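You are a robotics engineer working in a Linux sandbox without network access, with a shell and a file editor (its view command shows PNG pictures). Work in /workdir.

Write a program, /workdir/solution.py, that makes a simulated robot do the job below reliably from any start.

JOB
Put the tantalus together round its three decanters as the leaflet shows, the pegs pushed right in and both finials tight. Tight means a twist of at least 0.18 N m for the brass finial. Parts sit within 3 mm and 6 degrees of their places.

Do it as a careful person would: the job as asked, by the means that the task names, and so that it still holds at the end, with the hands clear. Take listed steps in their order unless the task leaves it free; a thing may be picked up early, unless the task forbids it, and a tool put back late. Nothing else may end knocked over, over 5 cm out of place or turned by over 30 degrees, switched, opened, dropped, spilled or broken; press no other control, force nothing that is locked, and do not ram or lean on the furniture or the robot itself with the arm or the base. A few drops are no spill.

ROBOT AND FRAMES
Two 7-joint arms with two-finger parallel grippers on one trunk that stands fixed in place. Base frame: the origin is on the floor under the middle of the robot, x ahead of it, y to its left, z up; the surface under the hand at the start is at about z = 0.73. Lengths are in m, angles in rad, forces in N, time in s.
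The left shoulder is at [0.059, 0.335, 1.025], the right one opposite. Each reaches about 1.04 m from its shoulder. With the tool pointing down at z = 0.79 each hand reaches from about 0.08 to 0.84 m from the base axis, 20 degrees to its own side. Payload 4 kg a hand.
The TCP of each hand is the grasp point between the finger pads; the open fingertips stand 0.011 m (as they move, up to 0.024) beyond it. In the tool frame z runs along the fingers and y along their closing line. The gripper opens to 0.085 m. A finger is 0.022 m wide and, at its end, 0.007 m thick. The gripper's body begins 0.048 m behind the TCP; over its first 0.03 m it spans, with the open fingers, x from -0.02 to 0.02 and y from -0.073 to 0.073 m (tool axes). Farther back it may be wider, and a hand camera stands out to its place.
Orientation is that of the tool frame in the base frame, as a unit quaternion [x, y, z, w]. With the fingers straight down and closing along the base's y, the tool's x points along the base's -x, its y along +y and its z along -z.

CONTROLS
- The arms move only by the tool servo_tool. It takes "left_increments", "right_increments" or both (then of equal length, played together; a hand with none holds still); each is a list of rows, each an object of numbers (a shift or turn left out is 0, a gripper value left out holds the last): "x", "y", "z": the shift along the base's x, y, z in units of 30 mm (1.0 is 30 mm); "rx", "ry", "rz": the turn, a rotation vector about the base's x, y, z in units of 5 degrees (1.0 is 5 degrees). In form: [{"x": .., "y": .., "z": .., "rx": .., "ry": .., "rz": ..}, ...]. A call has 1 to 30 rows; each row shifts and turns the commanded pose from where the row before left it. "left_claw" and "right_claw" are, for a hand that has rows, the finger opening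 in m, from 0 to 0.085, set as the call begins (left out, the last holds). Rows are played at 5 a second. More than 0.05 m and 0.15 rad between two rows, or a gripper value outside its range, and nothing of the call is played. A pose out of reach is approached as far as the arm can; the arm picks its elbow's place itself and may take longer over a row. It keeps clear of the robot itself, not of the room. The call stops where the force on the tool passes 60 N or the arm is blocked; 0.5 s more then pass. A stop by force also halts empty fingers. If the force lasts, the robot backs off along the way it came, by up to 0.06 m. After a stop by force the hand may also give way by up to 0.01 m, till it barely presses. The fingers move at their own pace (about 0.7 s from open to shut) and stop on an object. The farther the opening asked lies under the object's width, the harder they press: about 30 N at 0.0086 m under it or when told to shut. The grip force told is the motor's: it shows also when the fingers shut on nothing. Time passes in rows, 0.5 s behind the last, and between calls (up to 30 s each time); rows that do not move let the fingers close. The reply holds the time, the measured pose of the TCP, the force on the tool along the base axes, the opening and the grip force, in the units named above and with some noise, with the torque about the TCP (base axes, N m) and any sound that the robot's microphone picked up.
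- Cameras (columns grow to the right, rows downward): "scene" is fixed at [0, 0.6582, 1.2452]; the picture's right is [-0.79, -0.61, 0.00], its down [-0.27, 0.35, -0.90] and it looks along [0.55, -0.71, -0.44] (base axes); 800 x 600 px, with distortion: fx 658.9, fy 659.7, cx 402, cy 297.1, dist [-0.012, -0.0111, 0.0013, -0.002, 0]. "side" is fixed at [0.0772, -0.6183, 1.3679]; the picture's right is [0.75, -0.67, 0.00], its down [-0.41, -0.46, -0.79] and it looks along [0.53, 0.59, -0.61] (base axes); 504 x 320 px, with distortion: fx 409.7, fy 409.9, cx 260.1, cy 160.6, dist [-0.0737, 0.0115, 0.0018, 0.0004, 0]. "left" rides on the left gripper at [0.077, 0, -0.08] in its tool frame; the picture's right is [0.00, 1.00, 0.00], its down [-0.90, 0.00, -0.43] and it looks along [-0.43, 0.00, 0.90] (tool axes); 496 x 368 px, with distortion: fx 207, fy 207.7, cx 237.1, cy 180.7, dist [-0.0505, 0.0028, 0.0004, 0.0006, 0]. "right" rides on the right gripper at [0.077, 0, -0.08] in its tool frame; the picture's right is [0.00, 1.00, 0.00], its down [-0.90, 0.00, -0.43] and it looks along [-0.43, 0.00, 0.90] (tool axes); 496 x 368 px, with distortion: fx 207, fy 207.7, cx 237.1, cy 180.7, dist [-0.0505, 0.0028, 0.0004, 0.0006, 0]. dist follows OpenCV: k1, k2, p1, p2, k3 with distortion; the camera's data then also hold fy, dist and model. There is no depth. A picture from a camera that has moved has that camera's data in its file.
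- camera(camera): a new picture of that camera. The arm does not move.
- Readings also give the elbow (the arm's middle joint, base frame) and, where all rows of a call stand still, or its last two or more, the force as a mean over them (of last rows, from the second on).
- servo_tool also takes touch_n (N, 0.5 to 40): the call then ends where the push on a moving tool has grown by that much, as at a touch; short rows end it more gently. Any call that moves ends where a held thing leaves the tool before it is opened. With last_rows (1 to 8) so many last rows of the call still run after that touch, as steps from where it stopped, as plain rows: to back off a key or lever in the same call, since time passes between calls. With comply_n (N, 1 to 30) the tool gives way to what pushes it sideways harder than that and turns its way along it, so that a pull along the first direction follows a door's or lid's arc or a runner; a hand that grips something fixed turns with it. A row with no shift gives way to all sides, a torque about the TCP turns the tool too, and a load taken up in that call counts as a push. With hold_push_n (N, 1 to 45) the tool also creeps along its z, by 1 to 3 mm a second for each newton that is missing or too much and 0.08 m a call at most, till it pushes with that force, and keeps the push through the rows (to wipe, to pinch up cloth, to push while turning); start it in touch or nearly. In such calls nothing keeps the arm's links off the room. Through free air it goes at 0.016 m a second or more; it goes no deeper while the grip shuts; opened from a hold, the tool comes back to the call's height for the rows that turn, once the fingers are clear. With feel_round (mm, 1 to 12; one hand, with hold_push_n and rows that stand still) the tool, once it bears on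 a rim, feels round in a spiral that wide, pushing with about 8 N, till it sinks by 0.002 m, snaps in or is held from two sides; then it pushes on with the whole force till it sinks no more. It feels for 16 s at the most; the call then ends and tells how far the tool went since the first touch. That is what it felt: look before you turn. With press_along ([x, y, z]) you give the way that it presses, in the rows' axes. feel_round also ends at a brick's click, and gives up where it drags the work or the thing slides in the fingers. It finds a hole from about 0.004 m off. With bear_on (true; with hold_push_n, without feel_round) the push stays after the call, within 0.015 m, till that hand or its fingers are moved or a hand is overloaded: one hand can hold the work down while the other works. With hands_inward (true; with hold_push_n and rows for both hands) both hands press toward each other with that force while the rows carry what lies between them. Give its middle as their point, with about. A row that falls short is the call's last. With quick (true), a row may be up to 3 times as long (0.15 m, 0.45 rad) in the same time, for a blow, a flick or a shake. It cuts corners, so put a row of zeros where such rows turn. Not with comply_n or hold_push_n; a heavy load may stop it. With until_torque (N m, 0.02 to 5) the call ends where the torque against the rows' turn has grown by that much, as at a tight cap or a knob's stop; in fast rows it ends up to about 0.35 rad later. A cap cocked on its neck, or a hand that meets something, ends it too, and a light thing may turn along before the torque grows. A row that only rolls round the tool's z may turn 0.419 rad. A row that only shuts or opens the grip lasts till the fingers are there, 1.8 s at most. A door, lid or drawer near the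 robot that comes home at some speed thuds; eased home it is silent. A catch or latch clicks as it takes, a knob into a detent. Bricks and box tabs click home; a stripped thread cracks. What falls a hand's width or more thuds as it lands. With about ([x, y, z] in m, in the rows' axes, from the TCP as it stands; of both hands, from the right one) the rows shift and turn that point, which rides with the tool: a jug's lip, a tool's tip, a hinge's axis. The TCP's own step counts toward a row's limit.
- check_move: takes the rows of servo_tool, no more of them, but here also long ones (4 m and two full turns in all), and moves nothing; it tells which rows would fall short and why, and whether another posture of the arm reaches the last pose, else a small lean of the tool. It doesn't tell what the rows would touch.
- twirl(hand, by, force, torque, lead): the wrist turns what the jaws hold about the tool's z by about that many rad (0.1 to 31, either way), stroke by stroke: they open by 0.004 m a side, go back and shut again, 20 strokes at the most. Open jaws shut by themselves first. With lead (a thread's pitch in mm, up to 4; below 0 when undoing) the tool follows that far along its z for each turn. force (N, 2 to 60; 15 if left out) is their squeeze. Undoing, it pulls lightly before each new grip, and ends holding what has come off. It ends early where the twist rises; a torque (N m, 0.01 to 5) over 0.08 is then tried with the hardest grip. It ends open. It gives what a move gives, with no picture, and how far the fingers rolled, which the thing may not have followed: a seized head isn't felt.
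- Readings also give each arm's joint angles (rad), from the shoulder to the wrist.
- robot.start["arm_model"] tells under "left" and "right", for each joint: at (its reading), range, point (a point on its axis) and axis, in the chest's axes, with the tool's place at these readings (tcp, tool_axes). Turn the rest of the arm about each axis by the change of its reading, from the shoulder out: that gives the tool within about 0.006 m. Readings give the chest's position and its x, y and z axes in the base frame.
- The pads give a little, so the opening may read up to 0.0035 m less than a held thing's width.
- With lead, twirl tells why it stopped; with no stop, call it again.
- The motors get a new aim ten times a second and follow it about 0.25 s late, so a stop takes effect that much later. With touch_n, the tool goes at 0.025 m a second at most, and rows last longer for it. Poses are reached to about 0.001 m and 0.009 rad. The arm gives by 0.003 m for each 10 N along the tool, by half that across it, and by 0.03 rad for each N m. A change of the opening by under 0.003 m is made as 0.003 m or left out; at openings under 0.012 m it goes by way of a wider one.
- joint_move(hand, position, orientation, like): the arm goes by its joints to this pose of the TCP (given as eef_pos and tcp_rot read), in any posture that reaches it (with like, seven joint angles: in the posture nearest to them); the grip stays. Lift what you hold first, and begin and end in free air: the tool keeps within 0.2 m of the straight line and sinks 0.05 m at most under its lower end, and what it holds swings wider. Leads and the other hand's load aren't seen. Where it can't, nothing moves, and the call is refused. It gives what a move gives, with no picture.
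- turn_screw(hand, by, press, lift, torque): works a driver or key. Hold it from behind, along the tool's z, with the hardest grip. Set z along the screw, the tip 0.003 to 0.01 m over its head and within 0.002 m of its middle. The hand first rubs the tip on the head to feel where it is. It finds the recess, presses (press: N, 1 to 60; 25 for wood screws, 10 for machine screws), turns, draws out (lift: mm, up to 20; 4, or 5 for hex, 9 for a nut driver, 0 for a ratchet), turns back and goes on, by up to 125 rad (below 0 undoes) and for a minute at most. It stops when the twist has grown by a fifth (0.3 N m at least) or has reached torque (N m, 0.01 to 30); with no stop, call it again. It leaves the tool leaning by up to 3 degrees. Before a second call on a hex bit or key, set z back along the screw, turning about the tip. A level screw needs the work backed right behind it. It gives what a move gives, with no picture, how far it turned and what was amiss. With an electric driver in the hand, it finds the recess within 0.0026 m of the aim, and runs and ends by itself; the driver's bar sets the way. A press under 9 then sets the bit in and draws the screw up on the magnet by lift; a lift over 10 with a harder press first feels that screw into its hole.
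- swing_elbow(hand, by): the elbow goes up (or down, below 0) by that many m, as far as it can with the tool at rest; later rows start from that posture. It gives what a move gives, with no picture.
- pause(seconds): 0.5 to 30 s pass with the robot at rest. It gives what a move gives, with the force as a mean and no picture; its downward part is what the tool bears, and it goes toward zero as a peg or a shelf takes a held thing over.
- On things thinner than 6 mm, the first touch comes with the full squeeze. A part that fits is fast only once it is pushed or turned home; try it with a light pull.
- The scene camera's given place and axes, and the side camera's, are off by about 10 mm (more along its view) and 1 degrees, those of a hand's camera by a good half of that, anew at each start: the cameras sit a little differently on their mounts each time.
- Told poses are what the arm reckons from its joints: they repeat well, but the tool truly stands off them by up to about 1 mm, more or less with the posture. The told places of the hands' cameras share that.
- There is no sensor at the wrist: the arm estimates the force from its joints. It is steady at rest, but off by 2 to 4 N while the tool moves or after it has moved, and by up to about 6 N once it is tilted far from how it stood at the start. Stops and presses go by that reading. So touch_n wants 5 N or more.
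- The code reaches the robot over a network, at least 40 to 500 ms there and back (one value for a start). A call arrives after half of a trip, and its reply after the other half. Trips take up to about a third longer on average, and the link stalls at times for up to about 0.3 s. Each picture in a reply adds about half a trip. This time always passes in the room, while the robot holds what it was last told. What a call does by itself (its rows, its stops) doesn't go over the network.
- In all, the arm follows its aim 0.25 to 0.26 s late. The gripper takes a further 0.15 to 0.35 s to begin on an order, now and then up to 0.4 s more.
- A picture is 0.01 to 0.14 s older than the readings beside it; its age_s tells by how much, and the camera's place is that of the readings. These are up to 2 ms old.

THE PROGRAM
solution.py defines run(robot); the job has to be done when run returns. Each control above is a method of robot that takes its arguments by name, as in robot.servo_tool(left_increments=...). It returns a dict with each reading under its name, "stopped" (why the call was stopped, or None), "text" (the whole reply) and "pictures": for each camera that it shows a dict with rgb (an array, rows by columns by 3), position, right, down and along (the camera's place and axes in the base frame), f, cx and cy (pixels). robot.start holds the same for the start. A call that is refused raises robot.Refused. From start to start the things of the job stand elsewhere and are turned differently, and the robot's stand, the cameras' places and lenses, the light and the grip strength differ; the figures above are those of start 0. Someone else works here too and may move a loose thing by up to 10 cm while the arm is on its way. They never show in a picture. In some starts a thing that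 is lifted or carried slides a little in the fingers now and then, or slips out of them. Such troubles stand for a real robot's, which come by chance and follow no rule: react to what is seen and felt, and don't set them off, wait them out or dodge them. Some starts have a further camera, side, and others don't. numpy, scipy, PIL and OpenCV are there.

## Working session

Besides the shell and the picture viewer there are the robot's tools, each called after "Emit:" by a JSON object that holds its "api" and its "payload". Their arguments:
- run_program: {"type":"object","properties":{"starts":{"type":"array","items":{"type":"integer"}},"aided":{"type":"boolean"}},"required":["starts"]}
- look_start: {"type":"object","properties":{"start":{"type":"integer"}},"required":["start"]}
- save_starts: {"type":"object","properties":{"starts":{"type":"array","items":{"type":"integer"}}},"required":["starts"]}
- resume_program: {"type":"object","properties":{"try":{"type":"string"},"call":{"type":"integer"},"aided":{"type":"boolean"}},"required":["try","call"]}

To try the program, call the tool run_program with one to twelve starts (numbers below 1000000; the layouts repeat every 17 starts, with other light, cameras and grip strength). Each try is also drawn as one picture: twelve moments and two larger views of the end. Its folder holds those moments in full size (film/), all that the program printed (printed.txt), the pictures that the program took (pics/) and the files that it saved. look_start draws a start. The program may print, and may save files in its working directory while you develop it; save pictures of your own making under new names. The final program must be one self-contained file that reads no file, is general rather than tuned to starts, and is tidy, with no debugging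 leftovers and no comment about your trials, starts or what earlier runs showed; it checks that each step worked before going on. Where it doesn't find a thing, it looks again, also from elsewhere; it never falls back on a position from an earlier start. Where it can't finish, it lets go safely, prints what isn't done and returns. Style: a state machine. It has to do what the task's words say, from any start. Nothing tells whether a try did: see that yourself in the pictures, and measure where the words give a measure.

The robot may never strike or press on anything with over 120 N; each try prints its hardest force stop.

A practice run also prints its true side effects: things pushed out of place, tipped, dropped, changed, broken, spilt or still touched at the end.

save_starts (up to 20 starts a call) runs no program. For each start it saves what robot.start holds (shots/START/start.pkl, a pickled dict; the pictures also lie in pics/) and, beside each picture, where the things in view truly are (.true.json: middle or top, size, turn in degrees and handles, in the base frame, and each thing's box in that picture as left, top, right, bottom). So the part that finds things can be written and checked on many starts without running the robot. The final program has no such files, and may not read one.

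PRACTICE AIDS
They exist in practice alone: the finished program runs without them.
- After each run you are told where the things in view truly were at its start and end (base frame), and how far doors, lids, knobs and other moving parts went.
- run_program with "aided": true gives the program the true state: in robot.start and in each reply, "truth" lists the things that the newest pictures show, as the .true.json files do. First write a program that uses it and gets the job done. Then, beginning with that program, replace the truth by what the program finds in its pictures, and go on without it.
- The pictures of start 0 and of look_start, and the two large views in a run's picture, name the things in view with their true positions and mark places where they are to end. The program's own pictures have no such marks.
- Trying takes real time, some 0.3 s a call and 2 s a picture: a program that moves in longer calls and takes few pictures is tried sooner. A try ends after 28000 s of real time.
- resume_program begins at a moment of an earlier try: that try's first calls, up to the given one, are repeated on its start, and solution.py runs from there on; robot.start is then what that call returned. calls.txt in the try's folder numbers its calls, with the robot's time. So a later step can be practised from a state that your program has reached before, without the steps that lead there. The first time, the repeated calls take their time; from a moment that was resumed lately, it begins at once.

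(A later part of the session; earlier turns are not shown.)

```bash
cd /workdir && wc -l src/*.py dev/*.py && cat dev/build.py
```

```text
   306 src/a_geometry.py
   246 src/b_vision.py
   197 src/c_search.py
   129 src/d_paths.py
   135 src/f_robot.py
    71 dev/base.py
     5 dev/build.py
   130 dev/geo.py
     5 dev/ld.py
    23 dev/m1.py
    49 dev/m2.py
    21 dev/m3.py
    29 dev/m4.py
    15 dev/mont.py
  1013 dev/sol.py
    38 dev/survey1.py
     8 dev/t1.py
    15 dev/t10.py
    14 dev/t11.py
    21 dev/t2.py
    12 dev/t3.py
     6 dev/t4.py
     6 dev/t5.py
     9 dev/t6.py
    30 dev/t7.py
    42 dev/t8.py
     8 dev/t9.py
   120 dev/util.py
    22 dev/x1.py
    35 dev/x10.py
    33 dev/x11.py
    25 dev/x12.py
    41 dev/x13.py
    41 dev/x2.py
    31 dev/x3.py
    37 dev/x4.py
    18 dev/x5.py
    45 dev/x6.py
    35 dev/x7.py
    35 dev/x8.py
    25 dev/x9.py
  3126 total
import sys,glob
src=''.join(open(f).read() for f in sorted(glob.glob('/workdir/src/*.py')))
open('/workdir/dev/sol.py','w').write(src)
if len(sys.argv)>1:
    open('/workdir/solution.py','w').write(src+''.join('\n'+open('/workdir/dev/'+f+'.py').read() for f in sys.argv[1:] if f!='final'))
```

```bash
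cd /workdir && cat src/a_geometry.py src/b_vision.py
```

```text
"""Put the tantalus together round its three decanters.

The hand cameras find the parts by their colours and shapes, a planner picks grips and
clear paths, and a state machine works through the steps of the leaflet.
"""
import functools
import itertools
from collections import Counter, namedtuple

import cv2
import numpy as np
from scipy.spatial.transform import Rotation

MM, DEG = 0.001, np.pi / 180
TABLE = 0.73
X, Y, Z = np.eye(3)
HANDS = ("left", "right")
OUTWARD = {"left": 1, "right": -1}


class Setback(Exception):
    """A step did not go as it should; the message tells how."""


# ---------------------------------------------------------------- frames

def turn(vector):
    """The 4x4 rotation, or stack of them, for a rotation vector."""
    vector = np.asarray(vector, float)
    T = np.tile(np.eye(4), vector.shape[:-1] + (1, 1))
    T[..., :3, :3] = Rotation.from_rotvec(vector).as_matrix()
    return T


def shift(vector):
    """The 4x4 translation, or stack of them, for a vector."""
    vector = np.asarray(vector, float)
    T = np.tile(np.eye(4), vector.shape[:-1] + (1, 1))
    T[..., :3, 3] = vector
    return T


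def moved(T, motion):
    """A pose shifted by motion[:3] and turned by motion[3:] about its own origin."""
    result = turn(motion[3:]) @ T
    result[:3, 3] = T[:3, 3] + motion[:3]
    return result


def between(A, B):
    """The shift and the turn that lead from pose A to pose B."""
    return np.r_[B[:3, 3] - A[:3, 3], Rotation.from_matrix(B[:3, :3] @ A[:3, :3].T).as_rotvec()]


def apply(T, points):
    """Points carried by a pose, or by each pose of a stack."""
    return points @ np.swapaxes(T[..., :3, :3], -1, -2) + T[..., None, :3, 3]


def unit(vector):
    return vector / (np.linalg.norm(vector, axis=-1, keepdims=True) + 1e-12)


def grid(*axes):
    return np.stack(np.meshgrid(*axes, indexing="ij"), -1).reshape(-1, len(axes))


inv, norm = np.linalg.inv, np.linalg.norm
UPRIGHT, DOWN = np.eye(4), turn(Y * np.pi)


# ---------------------------------------------------------------- shapes
# An edge sample is a point, its tangent and the normals of the two faces that meet there.
# A solid is a box (centre, half sizes) whose upright corners are rounded by a radius.

def line(a, b, face, other, pitch=6 * MM):
    count = int(np.clip(norm(b - a) / pitch, 2, 24))
    along = np.linspace(0, 1, 2 * count + 1)[1::2, None]
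    return np.c_[a + along * (b - a), np.tile(np.r_[unit(b - a), face, other], (count, 1))]


def block_edges(centre, half):
    edges = []
    for i, a, b in itertools.product(range(3), (1, -1), (1, -1)):
        along, one, two = np.roll(np.eye(3), -i, 0) * [[0.92], [a], [b]]
        middle = centre + half * (one + two)
        edges.append(line(middle - half * along, middle + half * along, one, two))
    return np.vstack(edges)


def window(centre, u, v):
    """The rim of a rectangle of half sides u and v in a face whose normal is u x v."""
    centre, u, v = (np.array(a, float) * MM for a in (centre, u, v))
    face = unit(np.cross(u, v))
    return np.vstack([line(centre + a - 0.85 * b, centre + a + 0.85 * b, face, face)
                      for a, b in ((u, v), (-u, v), (v, u), (-v, u))])


def ring(centre, radius, face=Z):
    """A level circle that shows from the side of the given face."""
    angles = np.linspace(0, 2 * np.pi, int(np.clip(radius * 1.2, 10, 24)), endpoint=False)
    out = np.c_[np.cos(angles), np.sin(angles), 0 * angles]
    faces = np.tile(face, (len(out), 2))
    return np.c_[(np.array(centre) + radius * out) * MM, np.cross(Z, out), faces]


def carried(T, edges):
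    turned = edges.reshape(-1, 4, 3) @ T[:3, :3].T
    turned[:, 0] += T[:3, 3]
    return turned.reshape(-1, 12)


def hoops(T, heights, radii, count):
    """Points on circles round the z axis of a pose."""
    angles = np.linspace(0, 2 * np.pi, count, endpoint=False)
    return apply(T, np.vstack([np.c_[r * np.cos(angles), r * np.sin(angles), z + 0 * angles]
                               for z, r in zip(heights, radii)]))


def outline(clouds, eye):
    """The common outline, as seen from eye, of convex bodies that are given by their points."""
    ahead = unit(np.vstack(clouds).mean(0) - eye)
    across = unit(np.cross(ahead, (0.36, 0.48, 0.8)))
    sheet = np.c_[across, np.cross(ahead, across)]
    pieces, walls = [], []
    for points in clouds:
        flat = (points - eye) @ sheet / ((points - eye) @ ahead)[:, None]
        hull = cv2.convexHull((flat * 1000).astype(np.float32), returnPoints=False)[:, 0]
        corners, middle = points[np.r_[hull, hull[0]]], points.mean(0)
        steps = np.diff(corners, axis=0)
        out = unit(np.cross(steps, corners[1:] - eye))
        out *= np.sign(out @ (eye - middle))[:, None]
        seen = np.r_[0, np.cumsum(norm(np.diff(unit(corners - eye), axis=0), axis=1))]
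        count = int(np.clip(seen[-1] * norm(middle - eye) / (3 * MM), 20, 60))
        at = np.linspace(0, seen[-1], count, endpoint=False)
        k = np.searchsorted(seen, at, "right") - 1
        P = corners[k] + steps[k] * ((at - seen[k]) / (seen[k + 1] - seen[k]))[:, None]
        back = unit(eye - P)
        pieces.append(np.c_[P, np.cross(back, out[k]), unit(out[k] + back), unit(out[k] - back)])
        walls.append(out)
    for i, j in itertools.permutations(range(len(clouds)), 2):
        pieces[i] = pieces[i][((pieces[i][:, :3] - eye) @ walls[j].T).max(1) > 0.3 * MM]
    return np.vstack(pieces)


def solid_distance(points, solids):
    """Signed distances from points (..., 3) to solids (n, 7) in the same frame."""
    q = np.abs(points[..., None, :] - solids[:, :3]) - solids[:, 3:6]
    qx, qy = q[..., 0] + solids[:, 6], q[..., 1] + solids[:, 6]
    side = (np.hypot(np.maximum(qx, 0), np.maximum(qy, 0))
            + np.minimum(np.maximum(qx, qy), 0) - solids[:, 6])
    end = q[..., 2]
    return np.hypot(np.maximum(side, 0), np.maximum(end, 0)) + np.minimum(np.maximum(side, end), 0)


class Shape:
    """A part's form in mm: blocks (centre, size), convex turned pieces and marks on faces.

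    holes (x, y, radius) are sunk into the first block. rests lists how the part can lie on a level top, as turns from upright, the usual way first.
    """

    def __init__(self, blocks=(), turned=(), marks=(), holes=(), rests=((0, 0, 0),)):
        self.round, self.holes = not blocks, np.reshape(holes, (-1, 3)) * MM
        marks = [*marks, *(ring((x, y, blocks[0][1][2]), radius) for x, y, radius in holes)]
        self.blocks = [(np.array(c) * MM, np.array(size) * MM / 2) for c, size in blocks]
        self.turned = [(T, np.array(profile) * MM) for T, profile in turned]
        self.clouds = [hoops(T, *profile.T, 48) for T, profile in self.turned]
        self.fixed_edges = np.vstack([np.zeros((0, 12)), *marks,
                                      *(block_edges(*block) for block in self.blocks)])
        solids = [np.r_[centre, half, 0] for centre, half in self.blocks]
        for T, profile in self.turned:
            for (z0, r0), (z1, r1) in zip(profile, profile[1:]):
                slices = max(1, round(abs(r1 - r0) / (4 * MM)))
                for at in (np.arange(slices) + 0.5) / slices:
                    r = r0 + at * (r1 - r0)
                    half = np.abs(T[:3, :3] @ (r, r, (z1 - z0) / slices / 2))
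                    centre = T[:3, 3] + T[:3, 2] * (z0 + at * (z1 - z0))
                    solids.append(np.r_[centre, half, r * round(abs(T[2, 2]))])
        self.solids = np.array(solids)
        self.low = (self.solids[:, :3] - self.solids[:, 3:6]).min(0)
        self.high = (self.solids[:, :3] + self.solids[:, 3:6]).max(0)
        self.middle, self.half = (self.low + self.high) / 2, (self.high - self.low) / 2
        self.skin = self.skin_points()
        self.rests = [turn(np.array(vector) * DEG) for vector in rests]
        for T in self.rests:
            T[:3, 3] = -T[:3, :3] @ self.middle
            T[2, 3] -= apply(T, self.skin)[:, 2].min()

    def skin_points(self):
        points = [block_edges(*block)[::2, :3] for block in self.blocks]
        points += [centre + half * grid(*[(-1, 1)] * 3) for centre, half in self.blocks]
        for T, profile in self.turned:
            heights = np.union1d(profile[:, 0], np.arange(*profile[[0, -1], 0], 20 * MM))
            points.append(hoops(T, heights, np.interp(heights, *profile.T), 8))
        return np.vstack(points)

    def distance(self, points):
        return solid_distance(points, self.solids).min(-1)

    @functools.cache
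    def probes(self, colour):
        """Points that show the part's colour, and points close by that should not."""
        points = np.random.default_rng(0).uniform(self.low - 0.015, self.high + 0.015, (20000, 3))
        gap = self.distance(points)
        for x, y, radius in self.holes:
            gap = np.maximum(gap, np.minimum(radius - norm(points[:, :2] - (x, y), axis=1), 10 * MM))
        inside, around = points[gap < -min(3 * MM, self.half.min() / 4)], points[abs(gap - 9 * MM) < 4 * MM]
        if colour == "seam":
            inside = self.fixed_edges[self.fixed_edges[:, 2] > self.high[2] - MM, :3]
            around = np.vstack([inside * (0.6, 0.8, 1), inside * (1.5, 1.25, 1)])
        if colour == "paper":
            inside = grid([0], np.linspace(-0.2, 0.2, 41), (0.008, 0.018, 0.04))
            around = np.vstack([inside[::3] - (0.012, 0, 0.012), grid([0], (-0.22, 0.22), [0.01] * 10)])
        return inside[:160], around[:200]

    def spheres(self, frame=UPRIGHT):
        """The skin as spheres of no size, in a frame that is given in the part's own."""
        return np.c_[apply(inv(frame), self.skin), np.zeros(len(self.skin))]

    def edges(self, eye):
        """The edge samples for an eye at the given place in the part's frame."""
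        if not self.clouds:
            return self.fixed_edges
        return np.vstack([self.fixed_edges, outline(self.clouds, eye)])


PLINTH_TOP, PLINTH_FRONT, POCKET_FLOOR, POCKET_PITCH = 34 * MM, 47.5 * MM, 20 * MM, 72 * MM
POST_SPAN, PEG_HEIGHT, PEG_HEAD, PEG_LENGTH = 128 * MM, 19.5 * MM, 16 * MM, 88 * MM
TENON, POST_TOP, STUD_TOP, BAR_THICK = 27 * MM, 186 * MM, 211 * MM, 13.5 * MM
NECK_TOP, PLUG = 134 * MM, 17 * MM

PLINTH = Shape(
    blocks=[((0, 0, 16.85), (303.6, 94.7, 33.7))],
    holes=[(x, 0, 30.5) for x in (-72, 0, 72)],
    marks=[*(window((x, 0, 33.7), (9.9, 0, 0), (0, 18.9, 0)) for x in (-128, 128)),
           *(window((x, -47.4, 19.5), (3.9, 0, 0), (0, 0, 3.9)) for x in (-128, 128)),
           window((0, -47.4, 17.5), (45, 0, 0), (0, 0, 8))])
POST = Shape(
    blocks=[((0, 0, 13.7), (17.6, 36.2, 26.6)), ((0, 0, 106.4), (24.6, 45, 158.8))],
    turned=[(UPRIGHT, [(186, 2.75), (211, 2.75)])],
    marks=[window((0, y, 12.5), (3.9, 0, 0), (0, 0, -3.9 * np.sign(y))) for y in (-18, 18)],
    rests=[(90, 0, 0), (0, 90, 0)])
BAR = Shape(
    blocks=[((0, 0, 6.75), (292, 37.5, 13.5))],
    turned=[(shift(Z * 49.7 * MM) @ turn(Y * np.pi / 2), [(-34, 5.8), (34, 5.8)]),
            *((shift(X * x * MM), [(13.5, 5.8), (40, 5.8)]) for x in (-45, 45))],
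    holes=[(x, 0, 4) for x in (-128, 128)],
    rests=[(0, 0, 0), (90, 0, 0), (109, 0, 0)])
PEG = Shape(
    turned=[(UPRIGHT, [(0, 6.4), (1.2, 7.6), (14.8, 7.6)]),
            (UPRIGHT, [(14.8, 3.45), (84, 3.45), (87.7, 2)])],
    rests=[(0, 93.6, 0), (0, 0, 0)])
DECANTER = Shape(
    turned=[(UPRIGHT, [(0, 28), (3, 28.8), (83, 28.8), (107, 14.4)]),
            (UPRIGHT, [(107, 14.4), (134, 14.4)])],
    marks=[ring((0, 0, 134), 10.5)],
    rests=[(0, 0, 0), (0, 90, 0)])
STOPPER = Shape(
    turned=[(UPRIGHT, [(0, 7.8), (18, 9.1)]), (UPRIGHT, [(18, 12.5), (21, 12.5)]),
            (UPRIGHT, [(22, 5), (32, 14.5), (43.5, 14.5), (52, 7.8)])],
    rests=[(0, 0, 0), (0, 80, 0), (0, 115, 0), (0, 180, 0)])
FINIAL = Shape(
    turned=[(UPRIGHT, [(0, 7), (6.2, 7)]), (UPRIGHT, [(6.2, 13), (16.4, 13), (19, 10.7)]),
            (UPRIGHT, [(19, 8), (26, 3)])],
    marks=[ring((0, 0, 19), 8)],
    rests=[(0, 0, 0), (0, 48, 0), (0, 90, 0), (0, 138, 0)])
PEG_REST = Shape(blocks=[((0, 0, 8.9), (59.4, 99.4, 17.8))])
RACK = Shape(blocks=[((0, 0, 12.8), (49.5, 169.5, 25.6))], holes=[(0, y, 10) for y in (-55, 0, 55)])
LEAFLET = Shape(blocks=[((0, 0, 163), (4, 420, 326))], rests=[(0, 36, 0)])


class Part:
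    """A thing on the table: its pose is in the base frame, None as long as it is not found."""

    def __init__(self, name, shape, colour, loose=True):
        self.name, self.shape, self.colour, self.loose = name, shape, colour, loose
        self.pose, self.sure, self.slot = None, False, None

    @property
    def centre(self):
        return apply(self.pose, self.shape.middle)[0]


def tip_reach(width):
    """How far the fingertips stand beyond the TCP: they swing forward as the jaws shut."""
    return min(np.sqrt(0.05715 ** 2 - (width / 2 - 0.0049) ** 2) - 0.032, 0.0243)


def hand_spheres(width):
    """The hand at an opening as spheres (x, y, z, radius) in the tool frame."""
    w, tip = width / MM / 2, tip_reach(width) / MM
    elbow = -63 - 24 * width / 0.085
    finger = [(x, w + 3.6, tip - s, 3.8) for x in (-7.2, 0, 7.2) for s in (3.8, 11, 19, 27, 34)]
    finger += [(x, w + y, tip - s, r) for x in (-6, 6)
               for y, s, r in ((7.5, 24, 5), (10, 33, 7), (15, 42, 8), (24, 51, 9))]
    for at in (0.25, 0.5, 0.75, 1):
        finger += [(x, (w + 25) * (1 - at) + 60 * at, (tip - 51) * (1 - at) + elbow * at, 12)
                   for x in (-5, 5)]
    for at in (0.05, 0.35, 0.65):
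        finger += [(x, (w + 8) * (1 - at) + 13 * at, (tip - 45) * (1 - at) - 77 * at, 7)
                   for x in (-13, 13)]
    side = finger + [(14, 13, -57, 8), (-14, 13, -57, 8), (0, 18, -69, 21), (0, 42, -82, 21), (82, 9, -95, 19), (-41, 9, -94, 17),
                     (-41, 9, -108, 17), (58, 28, -149, 20)]
    body = [(0, 0, -z, 42) for z in (118, 145, 175, 205)] + [(0, 0, -z, 52) for z in (255, 310)]
    body += [(52, 0, -112, 12), (60, 0, -149, 20)]
    return np.array(side + [(x, -y, z, r) for x, y, z, r in side] + body) * MM


# ---------------------------------------------------------------- pictures

def camera_pose(picture):
    pose = shift(picture["position"])
    axes = np.c_[picture["right"], picture["down"], picture["along"]]
    pose[:3, :3] = Rotation.from_matrix(axes).as_matrix()
    return pose


COLOURS = ("wood", "brass", "red", "green", "blue", "paper", "table", "seam")


def ramp(x, off, on):
    return np.clip((x - off) / (on - off), 0, 1)


def colour_maps(light):
    """How much each pixel looks like each of COLOURS, given its light relative to the table's.

    A seam is an edge between two faces of pale wood. The last map tells how far a pixel
    can be trusted: not where it is black or glaring.
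    """
    r, g, b = np.moveaxis(np.log(cv2.GaussianBlur(light, (0, 0), 0.7) + 0.012), -1, 0)
    level, red, blue = (r + g + b) / 3, r - g, b - g
    warm, yellow = red + 0.1 * level.clip(max=0), 0.17 * level.clip(max=0) - blue
    table = ramp(abs(warm), 0.25, 0.15) * ramp(abs(yellow), 0.4, 0.25)
    slope = np.hypot(*np.gradient(level))
    maps = [ramp(warm, 0.15, 0.3) * ramp(red, 1.25, 1) * ramp(blue, -1.3, -1) * ramp(blue, 0.3, 0.1),
            ramp(yellow - 0.6 * red.clip(0), 0.15, 0.45) * ramp(red, -0.35, -0.15),
            ramp(red, 0.95, 1.3) * ramp(blue, 0.55, 0.35),
            ramp(red, -0.35, -0.7) * ramp(blue, -0.15, -0.45),
            ramp(blue, 0.45, 0.85) * ramp(level, -0.6, -1) * ramp(red, 0.4, 0.2),
            ramp(blue, 0.2, 0.4) * ramp(level, -1.6, -1.1) * ramp(red, 0, -0.15),
            table * ramp(level, -1.4, -0.9),
            ramp(slope, 0.04, 0.2) * cv2.erode(table * ramp(level, -2.6, -2), np.ones((5, 5))),
            ramp(level, -4, -3.3) * ramp(level, 1, 0.6).clip(0.2)]
    return np.dstack(maps)


class View:
    """A picture of a hand camera, with the tool's pose and opening at that moment."""

    def __init__(self, picture, mount, tool, width):
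        self.told, self.mount, self.tool = camera_pose(picture), mount, tool
        self.focal = np.array([picture["f"], picture.get("fy", picture["f"])])
        self.centre = np.array([picture["cx"], picture["cy"]])
        self.dist = picture.get("dist", (0,) * 5)
        self.rgb = picture["rgb"]
        self.light = ((self.rgb / 255) ** 2.2).astype(np.float32)
        self.open = self.past_the_hand(width)
        self.colours = None

    def sort_colours(self, table_light):
        """Keep the colour maps, each weighted by the last, which is the trust in a pixel."""
        maps = colour_maps(self.light / table_light)
        maps[..., -1] *= self.open
        maps[..., :-1] *= maps[..., -1:]
        self.colours = (maps * 255).astype(np.uint8)

    @property
    def pose(self):
        return self.told @ self.mount

    def project(self, points):
        """Pixel places of points in the base frame; what is not ahead lands far outside."""
        pose = self.pose
        local = (points - pose[:3, 3]) @ pose[:3, :3]
        depth = np.maximum(local[..., 2], 1e-3)
        x, y = local[..., 0] / depth, local[..., 1] / depth
        rr = np.minimum(x * x + y * y, 4)
        k1, k2, p1, p2, k3 = self.dist
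        gain = 1 + rr * (k1 + rr * (k2 + rr * k3))
        pixels = np.stack([x * gain + 2 * p1 * x * y + p2 * (rr + 2 * x * x),
                           y * gain + 2 * p2 * x * y + p1 * (rr + 2 * y * y)], -1)
        return np.where(local[..., 2:] > 0.02, pixels * self.focal + self.centre, -1e4)

    def past_the_hand(self, width):
        """The mask of the pixels that the hand's own fingers leave free."""
        mask = np.zeros(self.rgb.shape[:2], np.uint8)
        mask[4:-4, 4:-4] = 1
        spheres = hand_spheres(width)
        spheres = spheres[(spheres[:, 2] > -0.09) & (np.abs(spheres[:, 0]) < 0.02)]
        centres = apply(self.tool, spheres[:, :3])
        depths = (centres - self.pose[:3, 3]) @ self.pose[:3, 2]
        for pixel, radius in zip(self.project(centres), spheres[:, 3] / depths * self.focal[0]):
            if np.abs(pixel).max() < 2000:
                cv2.circle(mask, tuple(np.round(pixel).astype(int)), int(radius * 1.1 + 2.5), 0, -1)
        return mask

    @staticmethod
    def sample(image, pixels, how=cv2.INTER_LINEAR):
        """The image's values at pixel places (n, m, 2), zero outside it."""
        return cv2.remap(image, pixels.astype(np.float32), None, how)

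    def shows(self, points, pixels, others=(), slack=1.5 * MM):
        """Which points are in the picture, neither behind the hand nor behind another part."""
        seen = self.sample(self.open, pixels[None], cv2.INTER_NEAREST)[0] > 0
        eye = self.pose[:3, 3]
        sight = unit(points - eye)
        for part in others:
            if (norm(np.cross(sight, part.centre - eye), axis=1)[seen] < norm(part.shape.half)).any():
                seen &= ~hidden(points, eye, part.shape.solids, part.pose, slack)
        return seen


def hidden(points, eye, solids, pose, slack):
    """Which points lie behind solids at a pose, these taken to be larger by a slack."""
    eye = apply(inv(pose), eye)
    rays = apply(inv(pose), points)[:, None] - eye + 1e-9
    half = solids[:, 3:6] + slack
    half[:, :2] -= 0.15 * solids[:, 6:]
    ends = [(solids[:, :3] + side * np.maximum(half, 0) - eye) / rays for side in (-1, 1)]
    enter, leave = np.minimum(*ends).max(-1), np.maximum(*ends).min(-1)
    before = 1 - (3 * MM + 2 * max(slack, 0)) / norm(rays, axis=-1)
    return ((enter < leave) & (leave > 0) & (enter < before)).any(1)


class Trace:
    """The visible edge samples of a part in a view, and the picture's contrast across them."""

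    STEP = 0.5

    def __init__(self, view, part, pose, others, reach):
        self.view = view
        eye = view.pose[:3, 3]
        edges = carried(pose, part.shape.edges(apply(inv(pose), eye)[0]))
        back = unit(eye - edges[:, :3])
        one, two = (back * edges[:, 6:9]).sum(1), (back * edges[:, 9:12]).sum(1)
        keep = (np.maximum(one, two) > 0.15) & (np.minimum(abs(one), abs(two)) > 0.08)
        keep &= view.shows(edges[:, :3], view.project(edges[:, :3]), others)
        keep &= ~hidden(edges[:, :3], eye, part.shape.solids[:len(part.shape.blocks)], pose, -0.7 * MM)
        edges, self.outline = edges[keep], (one * two < 0)[keep]
        self.local = apply(inv(pose), edges[:, :3])
        self.pixels = view.project(edges[:, :3])
        along = unit(view.project(edges[:, :3] + 1e-4 * edges[:, 3:6]) - self.pixels)
        self.normal = along[:, ::-1] * (-1, 1)
        outward = view.project(edges[:, :3] + 1e-4 * (edges[:, 6:9] + edges[:, 9:12])) - self.pixels
        self.normal *= np.where((outward * self.normal).sum(1) < 0, -1, 1)[:, None]
        self.offsets = np.arange(-reach - 1, reach + 1.01, self.STEP)
        self.contrast = np.zeros((len(edges), len(self.offsets)))
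        if len(edges):
            steps = np.arange(-reach - 2, reach + 2.01, self.STEP)
            across = self.pixels[:, None] + steps[:, None] * self.normal[:, None]
            light = sum(view.sample(view.light, across + k * along[:, None], cv2.INTER_CUBIC)
                        for k in (-1, 0, 1)).clip(0) / 3
            self.rise = norm(light[:, 4:] - light[:, :-4], axis=2)
            level = (light[:, 4:] + light[:, :-4]).mean(2) / 2
            self.contrast = self.rise / (level + 0.004) ** 0.75

    def best_slide(self, reach):
        """The shift in the picture that lays the most samples on edges."""
        slides = grid(*[np.arange(-reach, reach + 0.1)] * 2)
        slides = slides[norm(slides, axis=1) <= reach]
        columns = np.round((slides @ self.normal.T - self.offsets[0]) / self.STEP).astype(int)
        found = np.sqrt(np.minimum(self.contrast, 1))[np.arange(len(self.normal)), columns].mean(1)
        return slides[np.argmax(found * (1 - 0.1 * (norm(slides, axis=1) / reach) ** 2))]

    def match(self, spread, slide=(0, 0)):
        """For each sample the offset to the likeliest edge near it, and that edge's weight."""
        rise = self.rise
        peak = np.zeros(rise.shape, bool)
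        peak[:, 1:-1] = (rise[:, 1:-1] >= rise[:, :-2]) & (rise[:, 1:-1] > rise[:, 2:])
        away = self.offsets - (self.normal @ slide)[:, None]
        merit = peak * np.minimum(self.contrast, 0.6) * np.exp(-0.5 * (away / spread) ** 2)
        rows, k = np.arange(len(rise)), merit.argmax(1).clip(1, rise.shape[1] - 2)
        a, b, c = rise[rows, k - 1], rise[rows, k], rise[rows, k + 1]
        offset = self.offsets[k] + self.STEP * 0.5 * (a - c) / np.minimum(a - 2 * b + c, -1e-9)
        weight = np.clip((self.contrast[rows, k] - 0.06) / 0.25, 0, 1) * (merit[rows, k] > 0.01)
        return np.where(weight > 0, offset, 0), weight


Fit = namedtuple("Fit", "pose share count")


def doubt(sizes, axes=UPRIGHT):
    """How firmly a pose is known, from its likely errors (mm, degrees) along some axes."""
    both = np.kron(np.eye(2), axes[:3, :3])
    return both @ np.diag(1 / (np.array(sizes) * np.repeat((MM, DEG), 3)) ** 2) @ both.T


ON_TABLE = doubt((15, 15, 0.5, 0.15, 0.15, 8))


def fit_edges(views, priors, others=(), reach=8, mounts=()):
    """Lay the models of parts on the edges in the views; gives a Fit for each.

    priors holds for each part how firmly its pose is known. The camera mounts that are listed
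    are corrected along the way.
    """
    parts = list(priors)
    middles = [shift(part.shape.middle) for part in parts]
    first = [part.pose @ middle for part, middle in zip(parts, middles)]
    now = [T.copy() for T in first]
    size = 7 * len(parts) + 6 * len(mounts)
    swell = np.zeros(len(parts))
    spreads = [s for s in (2.5, 2.0, 1.5, 1.2, 1.0) if s <= reach]
    for spread in spreads:
        sliding = spread == spreads[0] and reach > 3
        matches = []
        for (i, part), view in itertools.product(enumerate(parts), views):
            rest = [p for p in others if p is not part and p.pose is not None]
            trace = Trace(view, part, now[i] @ inv(middles[i]), rest, reach + 3 if sliding else 5)
            if len(trace.local) >= 6:
                slide = trace.best_slide(reach) if sliding else np.zeros(2)
                offset, weight = trace.match(spread, slide)
                matches.append((i, trace, trace.pixels + offset[:, None] * trace.normal, weight))
        for again in range(3):
            H, g = np.zeros((size, size)), np.zeros(size)
            hits, counts = np.zeros(len(parts)), np.zeros(len(parts))
            for i, trace, target, weight in matches:
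                view = trace.view
                P = apply(now[i] @ inv(middles[i]), trace.local)
                pixels = view.project(P + np.r_[np.zeros((1, 3)), 1e-5 * np.eye(3)][:, None])
                across = ((pixels - target) * trace.normal).sum(-1)
                error, slope = across[0] + swell[i] * trace.outline, (across[1:] - across[0]).T / 1e-5
                J = np.zeros((len(P), size))
                J[:, 7 * i:7 * i + 7] = np.c_[slope, np.cross(P - now[i][:3, 3], slope), trace.outline]
                for k, mount in enumerate(mounts):
                    if mount is view.mount:
                        at = 7 * len(parts) + 6 * k
                        lever = np.cross(P - view.pose[:3, 3], slope)
                        J[:, at:at + 6] = -np.c_[slope @ view.told[:3, :3], lever @ view.told[:3, :3]]
                scale = reach if sliding and not again else 0.45 * spread
                trust = weight / (1 + (error / scale) ** 2) / (0.15 + 0.01 * len(P))
                H += J.T @ (J * trust[:, None])
                g += J.T @ (trust * error)
                hits[i] += ((weight > 0.2) & (abs(error) < 0.8)).sum()
                counts[i] += len(P)
            firm = [(7 * i, priors[p], between(first[i], now[i])) for i, p in enumerate(parts)]
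            firm += [(7 * i + 6, np.eye(1) / 0.4 ** 2, swell[i:i + 1]) for i in range(len(parts))]
            firm += [(7 * len(parts) + 6 * k, doubt((5, 5, 7, 0.6, 0.6, 0.6)), between(UPRIGHT, mount))
                     for k, mount in enumerate(mounts)]
            for at, firmness, strayed in firm:
                span = slice(at, at + len(strayed))
                H[span, span] += firmness
                g[span] += firmness @ strayed
            step = -np.linalg.solve(H, g)
            for i in range(len(parts)):
                now[i] = moved(now[i], step[7 * i:7 * i + 6])
                swell[i] += step[7 * i + 6]
            for k, mount in enumerate(mounts):
                mount[:] = moved(mount, step[7 * len(parts) + 6 * k:][:6])
    return [Fit(T @ inv(middle), hit / max(count, 1), int(count))
            for T, middle, hit, count in zip(now, middles, hits, counts)]
```

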